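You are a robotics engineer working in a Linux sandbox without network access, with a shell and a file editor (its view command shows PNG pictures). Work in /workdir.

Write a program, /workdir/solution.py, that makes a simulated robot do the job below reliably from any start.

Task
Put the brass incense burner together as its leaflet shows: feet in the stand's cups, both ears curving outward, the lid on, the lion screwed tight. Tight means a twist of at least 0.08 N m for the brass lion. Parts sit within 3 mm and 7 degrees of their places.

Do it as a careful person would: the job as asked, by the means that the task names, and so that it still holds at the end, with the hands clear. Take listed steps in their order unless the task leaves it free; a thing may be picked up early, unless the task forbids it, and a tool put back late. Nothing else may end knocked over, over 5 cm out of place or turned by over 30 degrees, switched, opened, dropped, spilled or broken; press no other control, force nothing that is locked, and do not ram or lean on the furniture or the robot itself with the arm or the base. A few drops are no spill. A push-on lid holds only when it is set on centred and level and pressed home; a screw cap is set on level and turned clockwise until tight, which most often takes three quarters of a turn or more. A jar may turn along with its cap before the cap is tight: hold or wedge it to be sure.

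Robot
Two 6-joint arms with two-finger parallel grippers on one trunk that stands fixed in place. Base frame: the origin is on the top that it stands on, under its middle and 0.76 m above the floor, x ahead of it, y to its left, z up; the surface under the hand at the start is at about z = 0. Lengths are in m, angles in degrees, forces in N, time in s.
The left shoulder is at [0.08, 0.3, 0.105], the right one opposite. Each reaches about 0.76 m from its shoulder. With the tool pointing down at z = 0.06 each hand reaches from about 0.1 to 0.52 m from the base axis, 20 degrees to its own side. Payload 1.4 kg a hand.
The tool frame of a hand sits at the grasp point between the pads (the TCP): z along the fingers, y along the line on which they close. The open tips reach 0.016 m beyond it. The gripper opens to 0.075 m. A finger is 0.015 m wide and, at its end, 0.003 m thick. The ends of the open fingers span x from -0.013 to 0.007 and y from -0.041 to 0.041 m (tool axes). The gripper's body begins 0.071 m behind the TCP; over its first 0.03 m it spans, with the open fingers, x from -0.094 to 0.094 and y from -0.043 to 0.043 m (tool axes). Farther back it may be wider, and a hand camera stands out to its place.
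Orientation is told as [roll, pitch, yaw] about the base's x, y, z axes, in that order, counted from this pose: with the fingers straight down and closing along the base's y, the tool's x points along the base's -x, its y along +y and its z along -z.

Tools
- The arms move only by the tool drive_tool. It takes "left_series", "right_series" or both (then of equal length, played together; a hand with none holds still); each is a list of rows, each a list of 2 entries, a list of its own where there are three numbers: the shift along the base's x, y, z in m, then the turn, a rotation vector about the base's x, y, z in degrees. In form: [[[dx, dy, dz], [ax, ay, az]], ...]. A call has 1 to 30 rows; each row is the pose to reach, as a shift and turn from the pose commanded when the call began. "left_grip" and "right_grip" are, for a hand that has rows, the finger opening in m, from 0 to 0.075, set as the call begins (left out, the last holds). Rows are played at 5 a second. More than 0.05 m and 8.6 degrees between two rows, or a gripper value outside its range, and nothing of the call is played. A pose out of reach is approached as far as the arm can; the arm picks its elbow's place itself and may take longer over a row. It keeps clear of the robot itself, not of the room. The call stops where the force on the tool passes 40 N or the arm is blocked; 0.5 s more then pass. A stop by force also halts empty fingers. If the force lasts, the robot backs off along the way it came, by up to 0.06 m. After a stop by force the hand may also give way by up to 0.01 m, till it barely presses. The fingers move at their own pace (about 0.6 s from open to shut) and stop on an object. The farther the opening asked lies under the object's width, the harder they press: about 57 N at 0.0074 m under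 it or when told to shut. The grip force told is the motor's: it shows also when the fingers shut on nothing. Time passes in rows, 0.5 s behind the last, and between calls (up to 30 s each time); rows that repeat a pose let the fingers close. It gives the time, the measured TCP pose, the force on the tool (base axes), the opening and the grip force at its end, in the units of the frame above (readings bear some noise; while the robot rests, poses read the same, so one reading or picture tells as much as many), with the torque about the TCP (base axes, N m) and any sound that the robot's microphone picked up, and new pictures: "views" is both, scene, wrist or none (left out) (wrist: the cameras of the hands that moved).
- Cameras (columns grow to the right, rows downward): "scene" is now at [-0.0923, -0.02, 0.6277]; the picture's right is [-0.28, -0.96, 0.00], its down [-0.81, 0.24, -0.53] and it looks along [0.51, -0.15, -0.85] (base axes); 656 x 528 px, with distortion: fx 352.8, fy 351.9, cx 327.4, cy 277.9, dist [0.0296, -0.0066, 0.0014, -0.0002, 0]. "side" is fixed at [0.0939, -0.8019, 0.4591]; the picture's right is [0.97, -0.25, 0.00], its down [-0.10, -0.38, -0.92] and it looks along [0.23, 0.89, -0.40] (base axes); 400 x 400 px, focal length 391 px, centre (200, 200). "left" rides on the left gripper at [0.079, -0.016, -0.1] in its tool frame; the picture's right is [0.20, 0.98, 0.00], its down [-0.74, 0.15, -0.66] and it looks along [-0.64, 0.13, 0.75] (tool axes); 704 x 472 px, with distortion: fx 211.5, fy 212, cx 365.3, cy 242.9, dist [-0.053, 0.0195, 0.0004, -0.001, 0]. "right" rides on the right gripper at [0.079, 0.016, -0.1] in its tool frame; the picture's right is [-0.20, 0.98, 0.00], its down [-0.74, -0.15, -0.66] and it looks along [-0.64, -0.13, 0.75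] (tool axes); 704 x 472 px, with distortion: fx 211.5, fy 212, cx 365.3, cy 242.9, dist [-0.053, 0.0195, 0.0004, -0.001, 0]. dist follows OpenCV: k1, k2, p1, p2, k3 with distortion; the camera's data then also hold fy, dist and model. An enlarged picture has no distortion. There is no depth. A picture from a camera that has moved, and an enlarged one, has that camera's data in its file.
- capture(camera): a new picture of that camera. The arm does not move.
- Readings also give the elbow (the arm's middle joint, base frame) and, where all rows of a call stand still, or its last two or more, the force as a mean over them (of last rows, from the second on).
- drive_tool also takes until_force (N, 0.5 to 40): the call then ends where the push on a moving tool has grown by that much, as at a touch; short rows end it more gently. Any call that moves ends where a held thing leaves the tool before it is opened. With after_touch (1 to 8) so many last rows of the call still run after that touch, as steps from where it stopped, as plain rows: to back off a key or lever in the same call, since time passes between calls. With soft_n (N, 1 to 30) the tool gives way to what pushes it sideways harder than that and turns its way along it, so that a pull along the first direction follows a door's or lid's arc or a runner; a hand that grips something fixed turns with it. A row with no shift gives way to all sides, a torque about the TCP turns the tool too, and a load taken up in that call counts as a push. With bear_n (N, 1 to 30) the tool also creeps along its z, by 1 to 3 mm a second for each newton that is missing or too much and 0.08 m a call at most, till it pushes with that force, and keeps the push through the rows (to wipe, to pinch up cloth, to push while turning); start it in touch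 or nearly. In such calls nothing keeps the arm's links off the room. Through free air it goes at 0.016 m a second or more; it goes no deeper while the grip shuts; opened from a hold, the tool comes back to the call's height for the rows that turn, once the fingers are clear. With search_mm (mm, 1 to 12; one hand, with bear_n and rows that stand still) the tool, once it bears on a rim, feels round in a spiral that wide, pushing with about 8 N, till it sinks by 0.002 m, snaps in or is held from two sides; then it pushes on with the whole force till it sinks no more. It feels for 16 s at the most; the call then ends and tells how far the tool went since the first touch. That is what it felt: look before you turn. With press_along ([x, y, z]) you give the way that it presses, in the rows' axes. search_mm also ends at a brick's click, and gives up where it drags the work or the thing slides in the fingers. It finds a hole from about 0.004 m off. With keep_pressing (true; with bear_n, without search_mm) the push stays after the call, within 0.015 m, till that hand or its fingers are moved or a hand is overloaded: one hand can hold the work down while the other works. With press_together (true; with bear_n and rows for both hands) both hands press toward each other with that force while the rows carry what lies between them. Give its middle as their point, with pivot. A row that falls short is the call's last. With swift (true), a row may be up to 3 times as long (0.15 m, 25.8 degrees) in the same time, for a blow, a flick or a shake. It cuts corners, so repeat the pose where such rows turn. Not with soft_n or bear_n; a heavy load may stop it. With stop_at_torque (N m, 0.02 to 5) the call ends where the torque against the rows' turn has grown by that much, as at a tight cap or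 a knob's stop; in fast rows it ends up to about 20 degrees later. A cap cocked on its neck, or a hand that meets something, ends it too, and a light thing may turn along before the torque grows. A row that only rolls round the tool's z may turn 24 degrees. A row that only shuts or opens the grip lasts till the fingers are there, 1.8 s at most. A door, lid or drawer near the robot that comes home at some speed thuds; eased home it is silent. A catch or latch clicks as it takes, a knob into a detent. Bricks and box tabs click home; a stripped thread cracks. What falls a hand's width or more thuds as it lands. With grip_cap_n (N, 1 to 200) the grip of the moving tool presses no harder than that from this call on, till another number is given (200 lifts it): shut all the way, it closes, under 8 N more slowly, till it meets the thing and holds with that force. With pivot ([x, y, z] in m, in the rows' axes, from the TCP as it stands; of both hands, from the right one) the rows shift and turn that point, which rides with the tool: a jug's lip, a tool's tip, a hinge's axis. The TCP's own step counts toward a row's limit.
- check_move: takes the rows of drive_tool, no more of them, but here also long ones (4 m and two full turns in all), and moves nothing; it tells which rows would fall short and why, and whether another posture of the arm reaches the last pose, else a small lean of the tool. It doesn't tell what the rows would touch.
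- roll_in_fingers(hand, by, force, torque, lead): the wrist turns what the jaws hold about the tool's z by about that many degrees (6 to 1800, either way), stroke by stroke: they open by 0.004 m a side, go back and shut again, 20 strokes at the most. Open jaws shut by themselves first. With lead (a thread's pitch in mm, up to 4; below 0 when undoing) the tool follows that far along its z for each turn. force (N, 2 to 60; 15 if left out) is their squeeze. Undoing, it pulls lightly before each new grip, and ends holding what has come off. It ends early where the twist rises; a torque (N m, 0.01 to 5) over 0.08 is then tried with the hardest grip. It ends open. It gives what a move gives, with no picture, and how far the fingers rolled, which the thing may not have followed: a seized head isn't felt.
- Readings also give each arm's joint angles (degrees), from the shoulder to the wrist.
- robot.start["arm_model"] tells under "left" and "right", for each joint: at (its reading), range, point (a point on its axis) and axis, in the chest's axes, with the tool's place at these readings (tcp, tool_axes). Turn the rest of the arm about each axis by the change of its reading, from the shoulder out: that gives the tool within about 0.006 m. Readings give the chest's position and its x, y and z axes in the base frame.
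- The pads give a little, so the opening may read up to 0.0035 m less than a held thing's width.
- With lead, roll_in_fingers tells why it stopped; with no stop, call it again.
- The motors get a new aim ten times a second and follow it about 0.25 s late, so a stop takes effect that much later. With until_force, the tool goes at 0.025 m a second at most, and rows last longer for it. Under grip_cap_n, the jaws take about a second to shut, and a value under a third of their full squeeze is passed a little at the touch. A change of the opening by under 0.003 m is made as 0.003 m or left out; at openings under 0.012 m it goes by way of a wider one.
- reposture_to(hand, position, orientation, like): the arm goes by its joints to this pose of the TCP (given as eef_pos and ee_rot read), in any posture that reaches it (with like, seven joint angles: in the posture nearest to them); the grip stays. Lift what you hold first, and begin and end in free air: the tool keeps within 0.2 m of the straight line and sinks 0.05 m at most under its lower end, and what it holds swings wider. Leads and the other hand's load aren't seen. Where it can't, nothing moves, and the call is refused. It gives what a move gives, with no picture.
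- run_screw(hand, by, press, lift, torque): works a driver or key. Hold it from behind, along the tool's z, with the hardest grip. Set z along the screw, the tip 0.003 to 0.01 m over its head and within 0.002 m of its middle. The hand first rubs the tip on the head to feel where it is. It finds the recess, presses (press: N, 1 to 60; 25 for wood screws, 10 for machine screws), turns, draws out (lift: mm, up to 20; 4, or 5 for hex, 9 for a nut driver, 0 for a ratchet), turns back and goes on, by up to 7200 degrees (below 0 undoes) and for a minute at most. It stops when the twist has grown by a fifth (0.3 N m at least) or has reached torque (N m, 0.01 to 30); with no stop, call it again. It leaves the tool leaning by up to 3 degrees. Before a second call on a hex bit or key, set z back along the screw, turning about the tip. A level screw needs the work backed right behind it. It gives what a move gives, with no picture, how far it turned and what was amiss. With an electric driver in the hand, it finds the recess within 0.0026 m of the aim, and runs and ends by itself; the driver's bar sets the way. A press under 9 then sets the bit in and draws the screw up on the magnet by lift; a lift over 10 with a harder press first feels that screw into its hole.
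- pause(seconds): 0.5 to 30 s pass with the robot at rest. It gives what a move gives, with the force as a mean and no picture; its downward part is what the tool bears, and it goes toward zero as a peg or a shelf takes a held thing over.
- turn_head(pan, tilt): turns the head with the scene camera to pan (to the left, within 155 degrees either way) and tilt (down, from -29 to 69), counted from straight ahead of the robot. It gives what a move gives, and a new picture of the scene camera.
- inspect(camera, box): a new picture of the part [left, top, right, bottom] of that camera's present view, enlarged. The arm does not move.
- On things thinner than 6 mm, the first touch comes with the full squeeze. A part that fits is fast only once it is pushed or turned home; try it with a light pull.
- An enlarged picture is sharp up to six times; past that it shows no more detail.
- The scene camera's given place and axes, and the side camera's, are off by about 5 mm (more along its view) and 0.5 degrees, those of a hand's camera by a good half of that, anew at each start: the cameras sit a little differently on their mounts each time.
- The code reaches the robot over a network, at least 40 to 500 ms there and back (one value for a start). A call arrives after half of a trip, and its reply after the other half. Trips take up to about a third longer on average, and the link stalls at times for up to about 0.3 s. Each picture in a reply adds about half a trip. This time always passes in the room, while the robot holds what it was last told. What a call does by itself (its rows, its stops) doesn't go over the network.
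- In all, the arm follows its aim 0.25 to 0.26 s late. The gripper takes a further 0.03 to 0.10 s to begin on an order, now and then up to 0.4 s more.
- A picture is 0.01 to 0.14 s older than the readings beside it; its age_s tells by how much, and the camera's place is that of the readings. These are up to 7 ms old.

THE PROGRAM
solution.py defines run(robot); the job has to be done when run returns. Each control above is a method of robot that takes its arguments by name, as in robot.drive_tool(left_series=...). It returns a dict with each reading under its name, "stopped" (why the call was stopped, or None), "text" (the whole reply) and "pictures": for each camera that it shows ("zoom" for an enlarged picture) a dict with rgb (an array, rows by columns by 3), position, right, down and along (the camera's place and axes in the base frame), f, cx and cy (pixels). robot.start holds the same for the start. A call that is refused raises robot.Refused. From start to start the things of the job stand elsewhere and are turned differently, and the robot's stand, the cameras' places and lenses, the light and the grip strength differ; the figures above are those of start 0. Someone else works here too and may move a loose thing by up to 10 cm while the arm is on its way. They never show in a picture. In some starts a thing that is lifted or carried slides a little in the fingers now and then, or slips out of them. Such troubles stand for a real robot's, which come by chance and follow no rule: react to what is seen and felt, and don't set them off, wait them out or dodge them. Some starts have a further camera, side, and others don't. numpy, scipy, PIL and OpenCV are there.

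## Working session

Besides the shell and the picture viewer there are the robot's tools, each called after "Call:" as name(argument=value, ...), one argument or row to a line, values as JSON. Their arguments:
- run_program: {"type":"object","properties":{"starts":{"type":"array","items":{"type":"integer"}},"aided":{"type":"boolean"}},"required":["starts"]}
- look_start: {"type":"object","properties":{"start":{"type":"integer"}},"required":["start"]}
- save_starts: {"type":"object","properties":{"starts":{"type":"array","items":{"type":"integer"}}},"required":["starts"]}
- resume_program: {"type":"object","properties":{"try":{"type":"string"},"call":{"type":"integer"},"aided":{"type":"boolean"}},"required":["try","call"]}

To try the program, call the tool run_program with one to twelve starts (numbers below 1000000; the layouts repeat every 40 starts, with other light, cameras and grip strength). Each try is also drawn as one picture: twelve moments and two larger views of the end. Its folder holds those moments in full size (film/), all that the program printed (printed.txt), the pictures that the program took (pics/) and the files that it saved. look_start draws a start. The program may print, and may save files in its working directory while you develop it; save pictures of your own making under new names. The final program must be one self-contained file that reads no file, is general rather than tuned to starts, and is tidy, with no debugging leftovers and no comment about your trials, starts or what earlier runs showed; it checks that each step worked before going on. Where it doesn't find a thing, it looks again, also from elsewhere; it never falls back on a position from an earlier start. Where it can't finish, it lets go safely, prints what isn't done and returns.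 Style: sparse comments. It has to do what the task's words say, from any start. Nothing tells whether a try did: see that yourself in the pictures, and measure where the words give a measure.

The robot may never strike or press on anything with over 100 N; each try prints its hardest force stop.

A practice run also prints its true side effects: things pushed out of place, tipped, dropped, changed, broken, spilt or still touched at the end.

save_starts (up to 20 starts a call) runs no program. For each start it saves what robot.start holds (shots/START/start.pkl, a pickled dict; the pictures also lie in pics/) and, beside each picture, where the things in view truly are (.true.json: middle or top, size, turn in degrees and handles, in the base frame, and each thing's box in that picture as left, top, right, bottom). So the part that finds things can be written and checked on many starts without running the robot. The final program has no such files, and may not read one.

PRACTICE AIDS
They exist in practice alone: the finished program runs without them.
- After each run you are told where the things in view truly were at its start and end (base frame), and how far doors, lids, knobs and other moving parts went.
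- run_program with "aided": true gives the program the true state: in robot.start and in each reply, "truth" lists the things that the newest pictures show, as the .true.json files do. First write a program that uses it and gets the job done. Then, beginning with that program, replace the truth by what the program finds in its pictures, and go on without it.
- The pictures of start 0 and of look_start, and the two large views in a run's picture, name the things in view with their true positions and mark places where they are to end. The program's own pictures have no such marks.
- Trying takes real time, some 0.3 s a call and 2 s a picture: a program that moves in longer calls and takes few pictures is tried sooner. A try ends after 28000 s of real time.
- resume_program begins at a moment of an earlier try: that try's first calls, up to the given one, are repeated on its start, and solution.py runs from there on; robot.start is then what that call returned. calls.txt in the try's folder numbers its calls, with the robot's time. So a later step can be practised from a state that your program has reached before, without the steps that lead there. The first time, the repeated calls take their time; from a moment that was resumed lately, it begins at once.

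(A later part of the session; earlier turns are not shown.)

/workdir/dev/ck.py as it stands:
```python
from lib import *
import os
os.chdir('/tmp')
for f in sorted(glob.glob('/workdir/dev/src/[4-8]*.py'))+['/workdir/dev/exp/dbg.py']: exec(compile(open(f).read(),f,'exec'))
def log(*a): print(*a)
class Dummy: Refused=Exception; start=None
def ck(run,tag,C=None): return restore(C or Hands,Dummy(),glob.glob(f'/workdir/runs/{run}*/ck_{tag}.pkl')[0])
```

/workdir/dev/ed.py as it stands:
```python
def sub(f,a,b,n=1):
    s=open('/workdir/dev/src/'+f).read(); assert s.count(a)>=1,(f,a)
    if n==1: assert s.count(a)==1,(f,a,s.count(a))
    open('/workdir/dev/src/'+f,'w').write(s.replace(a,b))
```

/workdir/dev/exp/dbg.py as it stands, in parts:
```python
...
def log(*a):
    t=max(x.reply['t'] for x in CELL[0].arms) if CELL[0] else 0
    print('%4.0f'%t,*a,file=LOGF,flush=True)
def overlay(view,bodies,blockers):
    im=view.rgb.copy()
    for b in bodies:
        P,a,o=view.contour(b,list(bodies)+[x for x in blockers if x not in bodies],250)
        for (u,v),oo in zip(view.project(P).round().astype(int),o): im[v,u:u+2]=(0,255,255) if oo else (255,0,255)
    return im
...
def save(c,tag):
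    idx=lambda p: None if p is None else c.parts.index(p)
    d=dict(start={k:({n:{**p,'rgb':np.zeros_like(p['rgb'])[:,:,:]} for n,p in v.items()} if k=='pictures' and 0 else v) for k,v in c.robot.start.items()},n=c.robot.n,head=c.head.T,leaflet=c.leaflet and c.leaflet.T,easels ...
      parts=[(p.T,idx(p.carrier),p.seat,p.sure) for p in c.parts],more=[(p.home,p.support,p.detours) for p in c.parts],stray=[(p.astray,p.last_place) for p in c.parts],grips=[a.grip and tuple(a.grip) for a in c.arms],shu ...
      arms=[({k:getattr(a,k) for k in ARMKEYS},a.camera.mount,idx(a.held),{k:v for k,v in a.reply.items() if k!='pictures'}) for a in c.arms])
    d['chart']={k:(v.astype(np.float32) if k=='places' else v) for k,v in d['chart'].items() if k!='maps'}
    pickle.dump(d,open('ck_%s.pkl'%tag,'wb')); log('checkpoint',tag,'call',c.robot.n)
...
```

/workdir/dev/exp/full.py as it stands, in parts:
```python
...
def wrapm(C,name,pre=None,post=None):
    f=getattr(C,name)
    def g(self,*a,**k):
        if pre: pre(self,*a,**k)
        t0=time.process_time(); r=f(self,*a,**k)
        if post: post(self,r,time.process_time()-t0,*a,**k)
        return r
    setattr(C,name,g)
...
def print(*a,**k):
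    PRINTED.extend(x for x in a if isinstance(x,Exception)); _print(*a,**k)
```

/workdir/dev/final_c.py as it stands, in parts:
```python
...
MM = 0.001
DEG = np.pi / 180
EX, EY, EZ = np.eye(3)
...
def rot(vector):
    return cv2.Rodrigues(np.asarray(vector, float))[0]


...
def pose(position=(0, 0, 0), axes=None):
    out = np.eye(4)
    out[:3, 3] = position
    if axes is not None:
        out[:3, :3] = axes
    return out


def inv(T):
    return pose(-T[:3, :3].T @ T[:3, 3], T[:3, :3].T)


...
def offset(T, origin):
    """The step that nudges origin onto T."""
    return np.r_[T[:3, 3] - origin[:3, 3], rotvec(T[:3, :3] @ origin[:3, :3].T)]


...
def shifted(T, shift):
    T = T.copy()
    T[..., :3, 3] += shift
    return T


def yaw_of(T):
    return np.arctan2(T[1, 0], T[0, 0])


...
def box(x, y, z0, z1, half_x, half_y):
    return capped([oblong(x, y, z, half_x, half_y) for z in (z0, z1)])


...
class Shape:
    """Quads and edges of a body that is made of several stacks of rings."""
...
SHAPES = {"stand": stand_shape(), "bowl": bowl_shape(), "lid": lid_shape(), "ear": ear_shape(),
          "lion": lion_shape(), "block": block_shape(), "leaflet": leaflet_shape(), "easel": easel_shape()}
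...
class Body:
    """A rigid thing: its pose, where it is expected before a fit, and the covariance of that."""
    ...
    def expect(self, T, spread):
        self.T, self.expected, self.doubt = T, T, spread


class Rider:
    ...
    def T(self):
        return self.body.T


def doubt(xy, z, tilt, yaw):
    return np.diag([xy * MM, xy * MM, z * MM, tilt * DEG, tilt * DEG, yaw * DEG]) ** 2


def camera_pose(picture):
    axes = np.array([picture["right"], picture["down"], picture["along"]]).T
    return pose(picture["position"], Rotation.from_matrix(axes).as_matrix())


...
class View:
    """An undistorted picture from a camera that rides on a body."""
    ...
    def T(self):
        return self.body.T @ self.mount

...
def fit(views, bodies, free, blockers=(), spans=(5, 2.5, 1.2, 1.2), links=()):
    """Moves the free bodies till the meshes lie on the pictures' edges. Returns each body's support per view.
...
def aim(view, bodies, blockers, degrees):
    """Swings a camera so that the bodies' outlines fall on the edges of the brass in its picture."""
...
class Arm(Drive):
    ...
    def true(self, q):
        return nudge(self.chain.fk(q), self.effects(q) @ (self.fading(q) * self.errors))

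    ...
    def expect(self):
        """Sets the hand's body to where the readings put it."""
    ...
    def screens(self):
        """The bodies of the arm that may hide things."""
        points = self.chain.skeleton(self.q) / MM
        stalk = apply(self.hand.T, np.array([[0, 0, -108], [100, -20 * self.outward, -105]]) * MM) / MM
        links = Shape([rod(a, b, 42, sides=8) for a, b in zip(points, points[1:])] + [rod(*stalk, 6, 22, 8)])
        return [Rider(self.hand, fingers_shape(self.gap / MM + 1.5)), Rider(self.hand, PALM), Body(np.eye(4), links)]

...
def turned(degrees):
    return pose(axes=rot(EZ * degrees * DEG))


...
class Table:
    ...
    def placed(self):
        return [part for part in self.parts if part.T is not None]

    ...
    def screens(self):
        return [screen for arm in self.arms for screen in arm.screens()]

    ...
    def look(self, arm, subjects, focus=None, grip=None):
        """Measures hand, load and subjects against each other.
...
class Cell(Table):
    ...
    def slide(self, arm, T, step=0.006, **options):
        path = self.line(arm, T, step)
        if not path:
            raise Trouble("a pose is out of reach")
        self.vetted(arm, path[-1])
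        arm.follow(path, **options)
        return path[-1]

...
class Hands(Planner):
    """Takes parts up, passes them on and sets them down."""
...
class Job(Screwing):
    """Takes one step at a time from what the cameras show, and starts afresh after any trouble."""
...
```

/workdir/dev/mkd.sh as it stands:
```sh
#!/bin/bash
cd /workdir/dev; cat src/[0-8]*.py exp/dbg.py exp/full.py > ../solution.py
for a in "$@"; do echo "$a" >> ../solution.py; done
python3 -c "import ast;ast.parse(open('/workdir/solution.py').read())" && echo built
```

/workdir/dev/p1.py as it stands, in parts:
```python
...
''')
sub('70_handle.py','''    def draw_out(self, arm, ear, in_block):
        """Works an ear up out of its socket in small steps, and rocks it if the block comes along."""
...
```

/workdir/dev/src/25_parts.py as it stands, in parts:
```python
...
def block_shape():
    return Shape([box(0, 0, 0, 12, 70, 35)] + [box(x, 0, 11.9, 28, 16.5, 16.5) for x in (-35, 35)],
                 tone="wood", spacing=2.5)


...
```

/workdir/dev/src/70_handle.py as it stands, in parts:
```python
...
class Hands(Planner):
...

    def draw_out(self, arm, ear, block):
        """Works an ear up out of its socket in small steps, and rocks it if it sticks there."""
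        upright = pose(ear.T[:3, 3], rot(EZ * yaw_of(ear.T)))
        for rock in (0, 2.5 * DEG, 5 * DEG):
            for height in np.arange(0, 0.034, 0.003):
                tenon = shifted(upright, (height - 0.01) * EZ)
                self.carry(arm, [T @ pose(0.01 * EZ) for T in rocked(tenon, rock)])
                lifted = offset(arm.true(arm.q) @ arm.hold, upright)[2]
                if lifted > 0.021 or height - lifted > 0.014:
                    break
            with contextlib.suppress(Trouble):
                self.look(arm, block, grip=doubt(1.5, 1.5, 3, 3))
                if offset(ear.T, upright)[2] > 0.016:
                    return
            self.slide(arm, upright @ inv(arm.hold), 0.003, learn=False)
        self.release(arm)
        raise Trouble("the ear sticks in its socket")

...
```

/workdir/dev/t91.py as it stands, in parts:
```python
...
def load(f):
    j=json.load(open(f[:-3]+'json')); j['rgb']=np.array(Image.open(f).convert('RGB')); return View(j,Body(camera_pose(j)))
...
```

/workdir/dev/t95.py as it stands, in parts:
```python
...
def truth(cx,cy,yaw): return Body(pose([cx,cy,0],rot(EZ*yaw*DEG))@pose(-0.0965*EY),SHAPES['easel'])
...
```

```bash
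cd /workdir/dev; cat src/55_paths.py | sed -n 1,197p; cat src/40_arm.py
```

```text
# ---------------------------------------------------------------- moving among things

POST = Shape([rod([0, 0, 0], [0, 0, 600], 48), rod([0, 0, 0], [0, 0, 30], 66)], spacing=8)
ARM_FOOT = Shape([rod([0, 0, 0], [0, 0, 140], 68),
                  capped([oblong(0, 0, 0, 38, 102), oblong(0, 0, 10, 38, 102), oblong(0, 0, 70, 38, 40)])], spacing=8)
APPROACH, HOVER, OVERHEAD = 0.06, 0.04, 0.12


class Blocked(Trouble):
    """An arm has stayed where it is, for want of a clear way."""


def backed(hand, way, lift=0.5):
    """The hand drawn back, and somewhat up, from a grip."""
    return shifted(hand, way * unit(lift * EZ - hand[..., :3, 2]))


def distance(bodies, centres, radii, far):
    """The least distance of sets of balls from some bodies, up to far."""
    points, sizes = centres.reshape(-1, 3), np.broadcast_to(radii, centres.shape[:-1]).ravel()
    least = np.full(len(points), far)
    for body in bodies:
        local, shape = apply(inv(body.T), points), body.shape
        near = (np.abs(local - shape.middle) - shape.half).max(1) < sizes + far
        for tree, group in zip(shape.trees, (near & (sizes < 0.005), near & (sizes >= 0.005))):
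            if group.any():
                found = tree.query(local[group], distance_upper_bound=sizes[group].max() + far)[0]
                least[group] = np.minimum(least[group], found - sizes[group])
    return least.reshape(centres.shape[:-1]).min(-1)


def apart(centres, radii, others, other_radii):
    """The least distance of sets of balls from one other set."""
    gaps = (cdist(centres.reshape(-1, 3), others.reshape(-1, 3)) - other_radii).min(1)
    return (gaps.reshape(centres.shape[:-1]) - radii).min(-1)


class Cell(Table):
    """The table with the two arms that move over it."""

    def __init__(self, robot):
        super().__init__(robot)
        self.fixtures = [Body(np.eye(4), POST), *(Body(pose([*arm.chain.base[:2], 0]), ARM_FOOT) for arm in self.arms)]

    def obstacles(self, *but):
        things = filter(None, [*self.placed(), self.leaflet, *self.easels])
        return [body for body in things if body not in but and not self.holder(body)] + self.fixtures

    def other(self, arm):
        return self.arms[arm is self.arms[0]]

    def clearance(self, arm, path, gap, bodies, smallest=0):
        """How near the arm and its load come to the table, the bodies or the other arm, at each posture of a path."""
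        other, (centres, radii) = self.other(arm), arm.volume(path, gap)
        centres, radii = centres[:, radii >= smallest], radii[radii >= smallest]
        return np.min([distance(bodies, centres, radii, 0.03), (centres[..., 2] - radii).min(1),
                       apart(centres, radii, *other.volume([other.q], other.gap))], 0)

    def vetted(self, arm, q):
        """Passes a posture on, unless the joints lack it or the arm, its fingers aside, would touch something."""
        if np.isnan(q).any():
            raise Trouble("a pose is out of reach")
        if self.clearance(arm, [q], arm.gap, self.obstacles(), 0.012)[0] < -0.004:
            raise Blocked(f"there is no room for the {arm.side} arm")
        return q

    def routes(self, arm, goal):
        yield []
        ends = [arm.true(q) for q in (arm.q, goal)]
        for reach in (1, 0.36, 0.27):
            for height in (0.08, 0.12, 0.16, 0.2, 0.24, 0.28):
                stops = []
                for T in ends:
                    out = T[:3, 3] - [*arm.chain.base[:2], T[2, 3]]
                    inward = out * min(reach / np.linalg.norm(out) - 1, 0)
                    stops.append(arm.eased(shifted(T, inward + EZ * max(height - T[2, 3], 0))))
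                if not np.isnan(stops).any() and height > min(T[2, 3] for T in ends):
                    yield stops
        high = [arm.tucked(arm.bearing(apply(T, arm.chain.wrist))) for T in ends]
        lifted = [arm.eased(shifted(T, 0.07 * EZ)) for T in ends]
        yield high
        if not np.isnan(lifted).any():
            yield [lifted[0], *high, lifted[1]]
        for step in np.random.default_rng(0).normal(0, [12, 20, 20, 35, 20, 20], (60, 6)) * DEG:
            if np.isfinite(arm.strain(arm.q + step)):
                yield from ([arm.q + step], [arm.q + step, *high])
            if np.isfinite(arm.strain(goal + step)):
                yield from ([goal + step], [*high, goal + step])

    def travel(self, arm, goal, gap=None):
        """Takes the first clear route to these joint angles, and looks round before it goes down among the things."""
        arm.expect()
        self.vetted(arm, goal)
        bodies, width, pace = self.obstacles(), max(arm.gap, gap or 0), 0.6 if arm.held else 1
        ends = np.array([arm.chain.fk(q)[:3, 3] for q in (arm.q, goal)])
        at_ends, best = self.clearance(arm, [arm.q, goal], width, bodies), (-0.012, None)
        level = arm.held is self.bowl and np.linalg.norm(arm.leaning(goal)) < 15 * DEG
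        for stops in self.routes(arm, goal):
            path = []
            for a, b in zip([arm.q, *stops], [*stops, goal]):
                length = np.linalg.norm(arm.chain.fk(a)[:3, 3] - arm.chain.fk(b)[:3, 3])
                path += between(a, b, int(max(length / 0.025, np.abs(a - b).max() / (5 * DEG)) / pace) + 1)
            path = arm.levelled(path) if level else path
            away = np.linalg.norm(np.array([arm.chain.fk(q)[:3, 3] for q in path])[:, None] - ends, axis=2)
            needed = np.minimum((at_ends + 0.1 * away - MM).min(1), 0.02)
            worst = (self.clearance(arm, path, width, bodies) - needed).min()
            if level:
                worst = min(worst, 0.005 * (15 * DEG - max(np.linalg.norm(arm.leaning(q)) for q in path)))
            best = max(best, (worst, path), key=first)
            if worst >= 0:
                break
        if best[1] is None:
            raise Blocked(f"there is no clear way for the {arm.side} arm")
        path = best[1]
        centres, radii = arm.volume(path, width)
        overhead = np.flatnonzero((centres[..., 2] - radii).min(1) > OVERHEAD).max(initial=-1) + 1
        if overhead:
            arm.follow(path[:overhead], grip=gap)
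        if path[overhead:]:
            self.glance(arm)
            arm.follow(path[overhead:], grip=gap)
        if np.abs(arm.q - goal).max() > 5 * DEG:
            arm.resync()
            raise Trouble(f"the {arm.side} arm did not get there")

    def line(self, arm, T, step):
        """The postures that move the hand straight to a pose, or None if the joints do not allow it."""
        start = arm.true(arm.q)
        way = offset(T, start)
        n = int(max(np.linalg.norm(way[:3]) / step, np.linalg.norm(way[3:]) / (4 * DEG))) + 1
        path = [arm.joints_for(nudge(start, way * k / n)) for k in range(1, n + 1)]
        return path if (arm.chain.room(np.array(path)) >= min(arm.chain.room(arm.q), 0)).all() else None

    def slide(self, arm, T, step=0.006, **options):
        path = self.line(arm, T, step)
        if not path:
            raise Trouble("a pose is out of reach")
        self.vetted(arm, path[-1])
        arm.follow(path, **options)
        return path[-1]

    def back_off(self, arm):
        """Draws the hand out of where it is, by the way that leaves the most room."""
        arm.expect()
        hand, bodies = arm.true(arm.q), self.obstacles()
        if self.clearance(arm, [arm.q], arm.gap, bodies)[0] > 0.025:
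            return
        for way in (HOVER, HOVER / 2) if arm.held else (APPROACH, APPROACH / 2):
            ends = [shifted(hand, way * EZ)] if arm.held else [backed(hand, way, lift) for lift in (0.5, 0, 2)]
            paths = list(filter(None, (self.line(arm, T, 0.006) for T in ends)))
            if paths:
                return arm.follow(max(paths, key=lambda path: np.minimum(
                    self.clearance(arm, path, arm.gap, bodies), 0.008).mean()), learn=False)

    def park(self, *arms):
        for arm in arms:
            if np.abs(arm.q - arm.parking).max() > 5 * DEG:
                self.travel(arm, arm.parking)

    def search(self, wanted):
        """Looks for parts with the hands' cameras, from several places, till they are found."""
        if not wanted:
            return
        place = wanted[0].last_place if wanted[0].T is None else wanted[0].middle
        arms = sorted(self.arms, key=lambda arm: (bool(arm.held), -arm.outward * place[1]))
        for (swing, radius), arm in itertools.product(((0, 0.2), (-0.6, 0.3), (0.6, 0.3)), arms):
            if all(part.sure for part in wanted):
                break
            bearing = np.clip(arm.bearing(place), -65 * DEG, 65 * DEG) + swing * arm.outward
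            spot = [*arm.chain.base[:2] + radius * np.array([np.cos(bearing), np.sin(bearing)]), 0.22]
            with contextlib.suppress(Trouble):
                self.travel(arm, arm.eased(heading_pose(spot, np.arctan2(*(place - spot)[1::-1]), 10 * DEG)))
                arm.expect()
                for name, camera in ((arm.side, arm.camera), ("scene", self.camera)):
                    missing = [part for part in self.parts if self.loose(part) and not part.sure]
                    if view := missing and self.wide_view(name, camera):
                        self.find(view, missing)
            self.park(arm)

    def calibrate(self, arm):
        """Finds the hand's camera against the fingers, then the hand against the table."""
        bearing = np.clip(arm.bearing(self.stand.T[:3, 3]) + 0.2 * np.sin(2 * arm.misses), -70 * DEG, 70 * DEG)
        for swing, radius, height, tilt in ((0, 0.2, 0.22, 20), (-0.45, 0.24, 0.2, 25)):
            self.travel(arm, arm.tucked(bearing - swing * arm.outward, radius, height, tilt), OPEN)
            arm.expect()
            if not swing:
                fingers = Body(np.eye(4), fingers_shape(arm.gap / MM))
                camera = Body(arm.camera.mount, None, doubt(3.5, 3.5, 0.05, 0.05))
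                view = self.zoom(arm.side, arm.camera, apply(arm.hand.T, fingers.shape.cloud[
                    fingers.shape.cloud[:, 2] > -0.03] * 1.2))
                view.body, view.mount = camera, np.eye(4)
                if max(fit([view], [fingers], [camera], [Body(np.eye(4), PALM)], (7, 4, 2, 1)).values()) > 0.3:
                    arm.camera.mount = camera.T
            self.look(arm, [*self.burner(), *(p for p in (self.bowl, self.lid) if self.loose(p) and p.sure)])
        arm.calibrated = True


# ---------------------------------------------------------------- moving an arm

DEAD_BAND = np.array([0.25, 0.7, 0.75, 0.95, 0.65, 0.7]) * DEG
STIFFNESS = np.array([80, 80, 80, 10, 10, 10.0])
OPEN = 0.075


class Trouble(Exception):
    """A step did not work out and may be tried again."""


def between(a, b, n):
    return [a + (b - a) * k / n for k in range(1, n + 1)]


class Drive:
    """The motors of one arm. Each joint rests within a dead band of its aim, so aims lead the wanted angles."""

    def __init__(self, robot, side):
        self.robot, self.side = robot, side
        self.chain = Chain(robot.start["arm_model"][side], np.array(robot.start["chest position"]))
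        self.sag, self.band = np.zeros(6), DEAD_BAND.copy()
        self.weight, self.weight_at, self.opening = 0, np.zeros(3), OPEN
        self.take(robot.start)
        self.resync()

    @staticmethod
    def pose_in(reply, side):
        turn = Rotation.from_euler("xyz", reply[side + "_ee_rot"], degrees=True).as_matrix()
        return pose(reply[side + "_eef_pos"], turn @ TOOL_DOWN)

    def take(self, reply):
        self.reply, self.gap = reply, reply[self.side + "_finger_gap"]
        self.q = self.chain.ik(self.pose_in(reply, self.side))
        self.held_back = any("out of reach" in key for key in reply)

    def resync(self):
        """Makes the present pose the commanded one."""
        self.aim = self.q
        self.take(self.robot.reposture_to(hand=self.side, position=self.reply[self.side + "_eef_pos"],
                                          orientation=self.reply[self.side + "_ee_rot"]))

    def play(self, aims, grip=None, **options):
        steps = []
        for before, aim in zip([self.aim, *aims], aims):
            d = offset(self.chain.fk(aim), self.chain.fk(before))
            size = max(np.linalg.norm(d[:3]) / 0.035, np.linalg.norm(d[3:]) / (7 * DEG),
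                       np.abs(aim - before).max() / (7 * DEG))
            steps += between(before, aim, int(size) + 1)
        if grip is not None:
            options[self.side + "_grip"] = float(np.clip(grip, 0, OPEN))
            self.opening = grip or self.opening
        for k in range(0, len(steps), 30):
            start, chunk = self.chain.fk(self.aim), steps[k:k + 30]
            rows = [[d[:3].tolist(), (d[3:] / DEG).tolist()] for d in (offset(self.chain.fk(q), start) for q in chunk)]
            self.take(self.robot.drive_tool(**{self.side + "_series": rows}, **options))
            self.aim = chunk[-1]
            if why := self.reply["stopped"]:
                self.resync()
                raise Trouble(why)

    def set_grip(self, grip, **options):
        self.play([self.aim] * 2, grip, **options)

    def lead(self, q, push=0):
        """What the aims have to add to these angles to bear the load and to push down with a force."""
        J = lever(self.chain.fk(q)[:3, :3] @ self.weight_at) @ self.chain.jacobian(q)
        return self.sag + J[2] * (self.weight - push) / STIFFNESS

    def follow(self, path, push=0, learn=True, **options):
        """Leads the joints along a path, pushing down meanwhile if asked to, and leaves them slack at its end."""
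        lean, aims = np.zeros(6), []
        for before, q in zip([self.q, *path], path):
            lean = np.clip(lean + (q - before) / (0.04 * DEG), -1, 1)
            aims.append(q + self.lead(q, push) + self.band * lean)
        self.play([*aims, *aims[-1:] * 3, path[-1] + self.lead(path[-1])], **options)
        if learn and not push and not self.held_back:
            short = np.where(np.abs(lean) == 1, np.clip(path[-1] - self.q, -2 * DEG, 2 * DEG), 0)
            self.sag = np.clip(self.sag + 0.35 * short, -2.5 * DEG, 2.5 * DEG)
            self.band = np.clip(self.band + 0.2 * short * lean, 0.5 * DEAD_BAND, 2.5 * DEAD_BAND)

    def settle(self, goal, point, within, tries=8):
        """Brings a point of the hand to its place at the goal, each time moving only the joints that pay."""
        if self.chain.room(goal) < 0:
            raise Trouble("a pose is out of reach")
        J = lever(self.chain.fk(goal)[:3, :3] @ point) @ self.chain.jacobian(goal)
        J[3:] *= 0.05
        scatter = (J ** 2).sum(0) * (0.12 * DEG) ** 2
        for _ in range(tries):
            miss = J @ (goal - self.q)
            if np.linalg.norm(miss) < within or self.held_back and np.linalg.norm(miss) > 5 * MM:
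                return
            options = []
            for chosen in itertools.product((False, True), repeat=6):
                step = np.zeros(6)
                if any(chosen):
                    step[[*chosen]] = np.linalg.lstsq(J[:, [*chosen]], miss, rcond=None)[0]
                    options.append((((miss - J @ step) ** 2).sum() + scatter[[*chosen]].sum(), step))
            step = min(options, key=first)[1]
            self.follow([self.q + np.where(step != 0, np.sign(step) * np.maximum(np.abs(step), 0.05 * DEG), 0)])
```

```bash
cd /workdir/dev; cp -r src src_bak8; cat > /tmp/e.py <<'EOF'
from ed import sub
sub('70_handle.py','''    def draw_out(self, arm, ear, block):
        """Works an ear up out of its socket in small steps, and rocks it if it sticks there."""
        upright = pose(ear.T[:3, 3], rot(EZ * yaw_of(ear.T)))
''','''    def clings(self, views, ear, socket):
        """Tells whether the block has come up with an ear. socket is the pose that the ear had in the block."""
        blockers = [*(p for p in self.placed() if p is not self.block), *self.screens()]
        poses = [self.block.T, *(shifted(ear.T @ inv(socket), -out * EZ) for out in (0, 0.008))]
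        twins = [Body(T, self.block.shape, doubt(3, 3, 4, 4)) for T in poses]
        best = max(twins, key=lambda twin: sum(fit(views, [twin], [twin], blockers, (7, 4, 2, 1.2)).values()))
        return (inv(best.T) @ ear.T - socket)[2, 3] < 0.014

    def draw_out(self, arm, ear, block):
        """Works an ear up out of its socket in small steps, and rocks it if it sticks there."""
        upright, lying = pose(ear.T[:3, 3], rot(EZ * yaw_of(ear.T))), self.block.T
''')
sub('70_handle.py','''                self.look(arm, block, grip=doubt(1.5, 1.5, 3, 3))
                if offset(ear.T, upright)[2] > 0.016:
                    return
            self.slide(''','''                views = self.look(arm, block, grip=doubt(1.5, 1.5, 3, 3))
                if offset(ear.T, upright)[2] > 0.016 and not (block and self.clings(views, ear, inv(lying) @ upright)):
                    return
            self.block.T = lying
            self.slide(''')
EOF
PYTHONPATH=. python3 /tmp/e.py; awk 'length>120' src/*.py; cat lib.py | head -40; cat ../runs/057_start223/pics/160_zoom.json; ls ../shots | tr '\n' ' '
```

```text
import sys,glob,json,pickle,time
sys.path.insert(0,'/workdir/dev')
from util import *
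for f in sorted(glob.glob('/workdir/dev/src/[0-3]*.py')): exec(compile(open(f).read(),f,'exec'))
np.set_printoptions(precision=2,suppress=True,linewidth=180)
U=np.r_[[MM]*3,[DEG]*3]
def load(run,n):
    f=glob.glob(f'/workdir/runs/{run}*/pics/{n:03d}_*.png')[0]
    p=json.load(open(f[:-4]+'.json')); p['rgb']=np.array(Image.open(f).convert('RGB')); return p
def draw(view,bodies,blockers=(),k=1,col=(0,255,255),count=500,crop=None,flip=False):
    im=cv2.resize(view.rgb,None,fx=k,fy=k,interpolation=cv2.INTER_CUBIC) if k!=1 else view.rgb.copy()
    allp=[]
    for b in bodies:
        P,a,o,_=view.contour(b,list(bodies)+list(blockers),count)
        uv=(view.project(P)+0.5)*k-0.5; allp.append(uv)
        for (u,v),oo in zip(uv,o): im[int(round(v)),int(round(u))]=col if oo else (255,0,255); im[int(round(v)),min(int(round(u))+1,im.shape[1]-1)]=col if oo else (255,0,255)
    if crop is not None and sum(map(len,allp)):
        uv=np.vstack(allp); lo=np.maximum(uv.min(0)-crop,0).astype(int); hi=(uv.max(0)+crop).astype(int)
        im=im[lo[1]:hi[1],lo[0]:hi[0]]
    return im[::-1,::-1] if flip else im
def rectify(view,T,x,y,ppm=6,grid=5):
    xs=np.arange(x[0]*ppm,x[1]*ppm)/ppm; ys=np.arange(y[1]*ppm,y[0]*ppm,-1)/ppm
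    X,Y=np.meshgrid(xs,ys); uv=view.project(apply(T,np.dstack([X,Y,0*X])*MM))
    im=cv2.remap(view.rgb,uv.astype(np.float32),None,cv2.INTER_CUBIC)
    im=np.clip(im.astype(float)*1.3,0,255).astype(np.uint8)
    for a in range(int(np.ceil(x[0]/grid))*grid,x[1],grid):
        for b in range(int(np.ceil(y[0]/grid))*grid,y[1],grid):
            cv2.circle(im,(int((a-x[0])*ppm),int((y[1]-b)*ppm)),1 if (a%10 or b%10) else 2,(0,255,255) if a and b else (255,0,0),-1)
        if a%10==0: cv2.putText(im,str(a),(int((a-x[0])*ppm)-8,im.shape[0]-4),0,0.4,(255,255,255),1)
    for b in range(int(np.ceil(y[0]/10))*10,y[1],10): cv2.putText(im,str(b),(2,int((y[1]-b)*ppm)+4),0,0.4,(255,255,255),1)
    return im
def surveys(pat='01[12]'):
    for f in sorted(glob.glob(f'/workdir/runs/{pat}*/survey.pkl')):
        n=int(f.split('/')[3].split('start')[1]); d=pickle.load(open(f,'rb'))
        d['truth']=json.load(open(f'/workdir/shots/{n%40}/pics/000_scene.true.json'))['things']; d['n']=n
        yield d
{"position": [0.3747, -0.0456, 0.12], "right": [-0.6812, 0.7195, -0.1353], "down": [-0.0873, 0.1036, 0.9908], "along": [0.7269, 0.6867, -0.0077], "f": 319.5, "cx": 471.3, "cy": 420.4, "age_s": 0.03}0 1 10 11 114 12 13 14 15 154 16 17 18 19 194 2 20 21 22 23 234 24 25 26 27 274 28 29 3 30 31 314 32 33 34 35 36 37 38 39 4 5 6 7 74 8 9 
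```

Call:
save_starts(
  starts=[223],
)

```text
shots/223: start.pkl, pics/000_scene.true.json, pics/000_right.true.json, pics/000_left.true.json, pics/000_side.true.json
```

```bash
cd /workdir/dev; cmp final_c.py ../solution.py && echo same; diff -r src src_bak8; python3 -c "
import json
for t in json.load(open('/workdir/shots/223/pics/000_scene.true.json'))['things']: print({k:v for k,v in t.items() if k in ('name','centre','yaw','tilt','size','top')})"; ls ../runs/057_start223/pics | sed -n 132,172p | tr '\n' ' '
```

```text
same
diff -r src/70_handle.py src_bak8/70_handle.py
63,70d62
<     def clings(self, views, ear, socket):
<         """Tells whether the block has come up with an ear. socket is the pose that the ear had in the block."""
<         blockers = [*(p for p in self.placed() if p is not self.block), *self.screens()]
<         poses = [self.block.T, *(shifted(ear.T @ inv(socket), -out * EZ) for out in (0, 0.008))]
<         twins = [Body(T, self.block.shape, doubt(3, 3, 4, 4)) for T in poses]
<         best = max(twins, key=lambda twin: sum(fit(views, [twin], [twin], blockers, (7, 4, 2, 1.2)).values()))
<         return (inv(best.T) @ ear.T - socket)[2, 3] < 0.014
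< 
73c65
<         upright, lying = pose(ear.T[:3, 3], rot(EZ * yaw_of(ear.T))), self.block.T
---
>         upright = pose(ear.T[:3, 3], rot(EZ * yaw_of(ear.T)))
82,83c74,75
<                 views = self.look(arm, block, grip=doubt(1.5, 1.5, 3, 3))
<                 if offset(ear.T, upright)[2] > 0.016 and not (block and self.clings(views, ear, inv(lying) @ upright)):
---
>                 self.look(arm, block, grip=doubt(1.5, 1.5, 3, 3))
>                 if offset(ear.T, upright)[2] > 0.016:
85d76
<             self.block.T = lying
{'name': 'burner stand', 'centre': [0.216, 0.079, 0.017], 'size': [0.128, 0.128, 0.034], 'yaw': 140.0, 'tilt': 0}
{'name': 'burner bowl', 'centre': [0.382, -0.088, 0.052], 'size': [0.129, 0.096, 0.104], 'yaw': -42.0, 'tilt': 0}
{'name': 'burner lid', 'centre': [0.262, 0.221, 0.025], 'size': [0.068, 0.068, 0.05], 'yaw': -85.0, 'tilt': 0}
{'name': 'burner ear', 'centre': [0.47, 0.033, 0.053], 'size': [0.039, 0.03, 0.083], 'yaw': 34.0, 'tilt': 2}
{'name': 'burner ear', 'centre': [0.509, -0.025, 0.053], 'size': [0.039, 0.03, 0.083], 'yaw': 34.0, 'tilt': 2}
{'name': 'brass lion', 'centre': [0.289, 0.003, 0.023], 'size': [0.024, 0.038, 0.046], 'yaw': -35.0, 'tilt': 0}
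{'name': 'burner leaflet', 'centre': [0.487, 0.218, 0.133], 'size': [0.42, 0.193, 0.265], 'yaw': -45.0, 'tilt': 0}
{'name': 'wooden ear block', 'centre': [0.477, -0.004, 0.014], 'size': [0.14, 0.07, 0.028], 'yaw': -56.0, 'tilt': 0}
{'name': 'sweets box leaflet', 'centre': [0.602, 0.432, 0.133], 'size': [0.42, 0.193, 0.265], 'yaw': 135.0, 'tilt': 0}
{'name': 'dining chair', 'centre': [0.491, -0.207, -0.342], 'size': [0.524, 0.526, 0.836], 'yaw': -132.0, 'tilt': 0}
139_zoom.png 140_zoom.json 140_zoom.png 160_zoom.json 160_zoom.png 161_zoom.json 161_zoom.png 163_zoom.json 163_zoom.png 164_zoom.json 164_zoom.png 168_zoom.json 168_zoom.png 169_zoom.json 169_zoom.png 170_zoom.json 170_zoom.png 171_zoom.json 171_zoom.png 172_zoom.json 172_zoom.png 179_zoom.json 179_zoom.png 180_zoom.json 180_zoom.png 184_zoom.json 184_zoom.png 185_zoom.json 185_zoom.png 189_zoom.json 189_zoom.png 190_zoom.json 190_zoom.png 192_zoom.json 192_zoom.png 193_zoom.json 193_zoom.png 194_zoom.json 194_zoom.png 195_zoom.json 195_zoom.png 
```

```bash
cd /workdir/dev; cat > t96.py <<'EOF'
from ck import *
run='057_start223'
blk=Body(pose([0.477,-0.004,0])@turned(-56),SHAPES['block'])
ears=[Body(blk.T@pose([x,0,0.028])@turned(90),SHAPES['ear']) for x in (-0.035,0.035)]
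p=load(run,139); cam=Body(camera_pose(p),None,doubt(15,15,4,4)); v=View(p,cam); read0=cam.T
aim(v,ears,[blk],8); cam.expected=cam.T
print(list(fit([v],[blk,*ears],[cam],spans=(14,10,6,3,1.5,1)).values()))
for b in ears: b.expect(b.T,doubt(1.5,1.2,3,3))
print(list(fit([v],[blk,*ears],[cam,*ears],spans=(3,1.5,1)).values()),offset(cam.T,read0)/U)
ims=[overlay(v,[blk,*ears],[])]; corr=inv(read0)@cam.T; e0=ears[0].T; rel=inv(cam.T)@e0
class S: pass
s=S(); s.block=blk; s.screens=lambda:[]
for n in (160,163):
    p=load(run,n); cam=Body(camera_pose(p)@corr); v=View(p,cam); best=(0,None)
    for h in np.arange(0.01,0.05,0.004):
        for dx in (-0.004,0,0.004):
            ear=Body(shifted(e0,[dx,dx,h]),SHAPES['ear'],doubt(4,4,4,4)); r=sum(fit([v],[ear],[ear],spans=(8,4,2,1)).values()); best=max(best,(r,ear.T),key=first)
    ear.T=best[1]; print(n,'ear',best[0],offset(ear.T,e0)/U)
    s.placed=lambda:[blk,ear]
    f0=fit; TW=[]
    def fit(views,bodies,*a,**k):
        r=f0(views,bodies,*a,**k); print('  twin',list(r.values()),(inv(bodies[0].T)@ear.T)[2,3]/MM-28,offset(bodies[0].T,blk.T)/U); TW.append(bodies[0]); return r
    upright=pose(e0[:3,3],rot(EZ*yaw_of(e0))); t0=time.time()
    print('clings',Hands.clings(s,[v],ear,inv(blk.T)@upright),time.time()-t0); fit=f0
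    ims.append(overlay(v,[TW[1],ear],[]))
Image.fromarray(np.hstack([cv2.resize(i,(640,430)) for i in ims])).save('/tmp/m.png')
EOF
python3 t96.py
```

```text
[np.float64(0.3086259389089395), np.float64(0.805244166034283), np.float64(0.8920852823820186)]
[np.float64(0.6220868115682626), np.float64(0.8643481325278034), np.float64(0.8989940018008613)] [-9.7  0.5 -6.2  1.4 -3.  -1.8]
160 ear 0.7143383744568644 [-6.1  4.  19.7 -0.5 -1.3 -2.1]
clings True 0.08323264122009277Traceback (most recent call last):
  File "/workdir/dev/t96.py", line 25, in <module>
    ims.append(overlay(v,[TW[1],ear],[]))
                          ~~^^^
IndexError: list index out of range
```

View /tmp/m.png

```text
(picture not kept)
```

```bash
cd /workdir/dev; python3 - <<'EOF'
s=open('t96.py').read()
s=s.replace("    def fit(views,bodies,*a,**k):","    def fit2(views,bodies,*a,**k):").replace("    upright=pose(","    G=Hands.clings.__globals__; G['fit']=fit2; upright=pose(").replace("; fit=f0\n","; G['fit']=f0\n")
open('t96.py','w').write(s)
EOF
python3 t96.py
```

```text
[np.float64(0.3086259389089395), np.float64(0.805244166034283), np.float64(0.8920852823820186)]
[np.float64(0.6220868115682626), np.float64(0.8643481325278034), np.float64(0.8989940018008613)] [-9.7  0.5 -6.2  1.4 -3.  -1.8]
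160 ear 0.7143383744568644 [-6.1  4.  19.7 -0.5 -1.3 -2.1]
  twin [np.float64(0.2525096292531831)] 22.483334905064957 [-2.4 -1.4  2.9 -3.3 -5.9 -4. ]
  twin [np.float64(0.4925221554285596)] 3.643782973464692 [-6.5  6.8 17.3 -0.6  0.7 -1. ]
  twin [np.float64(0.4898240100724635)] 3.7573050006013666 [-6.3  6.9 17.2 -0.6  0.7 -1. ]
clings True 0.08288002014160156
163 ear 0.6599957931523007 [-3.8  0.8 29.8 -0.7 -0.3 -2.2]
  twin [np.float64(0.33097350828160477)] 28.18839961982244 [-0.1  3.6  2.5  3.3 -2.9 -2.3]
  twin [np.float64(0.47174264938834476)] 2.4942889064082188 [-7.3  2.5 28.8 -2.3  2.6 -2.3]
  twin [np.float64(0.6014148675796537)] 3.9752173746090307 [-3.5  4.1 26.1 -0.4  3.  -0.2]
clings True 0.06287384033203125
```

View /tmp/m.png

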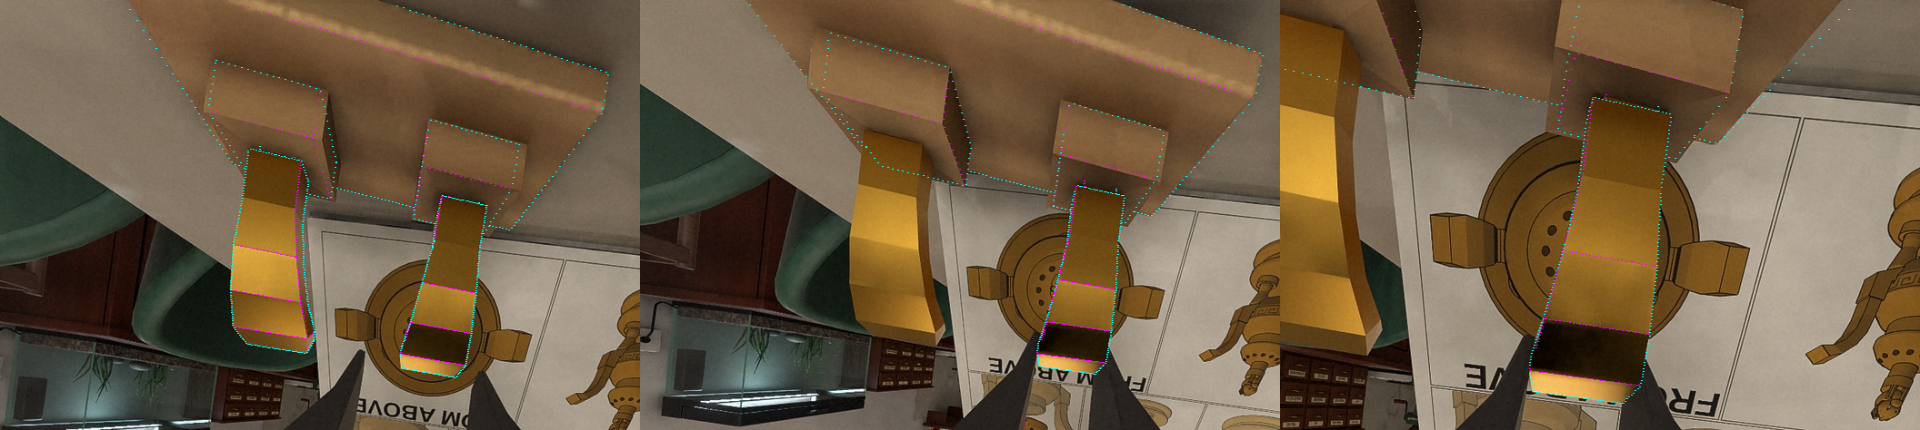

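```bash
cd /workdir/dev; cat > t97.py <<'EOF'
from ck import *
run='057_start223'
B0=pose([0.477,-0.004,0])@turned(-56)
blk=Body(B0,SHAPES['block'])
ears=[Body(blk.T@pose([x,0,0.028])@turned(90),SHAPES['ear']) for x in (-0.035,0.035)]
V=[]
for n in sorted(int(f.split('/')[-1].split('_')[0]) for f in glob.glob(f'/workdir/runs/{run}/pics/*_zoom.png')):
    if 128<n<141:
        p=load(run,n); print(n,p['position'])
        cam=Body(camera_pose(p),None,doubt(15,15,4,4)); v=View(p,cam)
        if p['position'][2]<0.4: aim(v,ears,[blk],8)
        cam.expected=cam.T
        r=fit([v],[blk,*ears],[cam],spans=(14,10,6,3,1.5,1)); print(np.array(list(r.values())))
        if len(r)==3 and max(r.values())>0.6: V.append((v,cam.T))
def score(px,py,off,top=28,hx=70,hy=35,base=12):
    sh=Shape([box(0,0,0,base,hx,hy)]+[box(x,0,base-0.1,top,px,py) for x in (-off,off)],tone='wood',spacing=2.5); S=[]
    for v,T in V:
        v.body.T=T; best=0
        for dz in (-2,0,2):
            b=Body(B0@pose([0,0,dz*MM]),sh,doubt(3,3,2,2)); best=max(best,sum(fit([v],[b],[b],ears,(5,3,1.5,1)).values()))
        S.append(best)
    return np.array(S)
R=[(score(px,py,off),px,py,off) for px in (16.5,17.5,18.3,19) for py in (15.5,16.3,17.2) for off in (35,36)]
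for r in sorted(R,key=lambda r:-r[0].sum())[:6]: print(r)
print(score(16.5,16.5,35))
EOF
python3 t97.py
```

```text
129 [-0.0903, 0.0057, 0.627]
[0.8 0.8]
130 [-0.0903, 0.0057, 0.627]
[]
134 [0.3542, -0.0641, 0.1491]
[0.3 0.9 0.9]
135 [-0.0903, 0.0057, 0.627]
[0.6 0.7 0.5]
136 [0.3542, -0.0641, 0.1491]
[0.5 0.9 0.8]
137 [-0.0903, 0.0057, 0.627]
[0.7 0.6 0.5]
139 [0.3703, -0.0611, 0.1141]
[0.3 0.8 0.9]
140 [-0.0903, 0.0057, 0.627]
[0.6 0.4 0.3]
(array([0.8, 0.8, 0.8, 0.8, 0.8]), 18.3, 17.2, 35)
(array([0.8, 0.7, 0.8, 0.8, 0.7]), 19, 17.2, 36)
(array([0.7, 0.8, 0.8, 0.8, 0.7]), 18.3, 17.2, 36)
(array([0.7, 0.7, 0.8, 0.8, 0.7]), 19, 17.2, 35)
(array([0.7, 0.8, 0.8, 0.8, 0.7]), 17.5, 17.2, 35)
(array([0.7, 0.7, 0.8, 0.8, 0.7]), 19, 16.3, 36)
[0.6 0.8 0.7 0.8 0.6]
```

```bash
cd /workdir/dev; python3 - <<'EOF'
s=open('t97.py').read()
s=s[:s.index('R=[(score')]+'''np.set_printoptions(precision=2)
R=[(score(px,py,35,top),px,py,top) for px in (17.7,18.3,18.9) for py in (16.5,17.2,17.8,18.4) for top in (27.5,28,28.5)]
for r in sorted(R,key=lambda r:-r[0].sum())[:8]: print(r)
print(score(16.5,16.5,35))
'''
open('t97.py','w').write(s)
EOF
python3 t97.py | tail -9
```

```text
(array([0.77, 0.79, 0.83, 0.84, 0.77]), 18.3, 17.2, 28)
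(array([0.73, 0.8 , 0.82, 0.84, 0.76]), 18.3, 17.2, 28.5)
(array([0.7 , 0.8 , 0.79, 0.83, 0.76]), 17.7, 17.2, 28.5)
(array([0.71, 0.8 , 0.77, 0.84, 0.71]), 17.7, 17.2, 28)
(array([0.75, 0.74, 0.8 , 0.81, 0.71]), 18.9, 17.2, 28)
(array([0.69, 0.8 , 0.8 , 0.85, 0.67]), 18.3, 16.5, 28.5)
(array([0.67, 0.81, 0.79, 0.84, 0.68]), 18.3, 16.5, 28)
(array([0.65, 0.81, 0.76, 0.84, 0.72]), 17.7, 16.5, 28)
[0.56 0.75 0.67 0.79 0.63]
```

```bash
cd /workdir/dev; cat > /tmp/e.py <<'EOF'
from ed import sub
sub('25_parts.py','box(x, 0, 11.9, 28, 16.5, 16.5)','box(x, 0, 11.9, 28, 18.3, 17.2)')
EOF
PYTHONPATH=. python3 /tmp/e.py
cat >> exp/full.py <<'EOF'
_clings=Hands.clings
def clings(self,views,ear,socket):
    global fit
    f0=fit; S=[]
    def f(vs,bodies,*a,**k):
        r=f0(vs,bodies,*a,**k); S.append('%s@%.0f'%('/'.join('%.2f'%x for x in r.values()),(inv(bodies[0].T)@ear.T-socket)[2,3]/MM)); return r
    fit=f
    try: r=_clings(self,views,ear,socket)
    finally: fit=f0
    log('  CLINGS',r,*S); truth(self,('block',)); return r
Hands.clings=clings
_rocked=rocked; JAMS=[0]
def rocked(T,angle):
    if not angle and JAMS[0]==1 and globals().get('JAM'): return [T@pose(axes=rot(np.array(JAM)*DEG))]
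    return _rocked(T,angle)
def jam(c,*a): JAMS[0]+=1
wrapm(Job,'draw_out',jam)
_undone=Job.undone
def undone(self):
    return [] if globals().get('EARS') and all(e.home for e in self.ears) else _undone(self)
Job.undone=undone
EOF
./mkd.sh ATTEMPTS=8 EARS=1 "JAM=(3,5,0)"
```

```text
built
```

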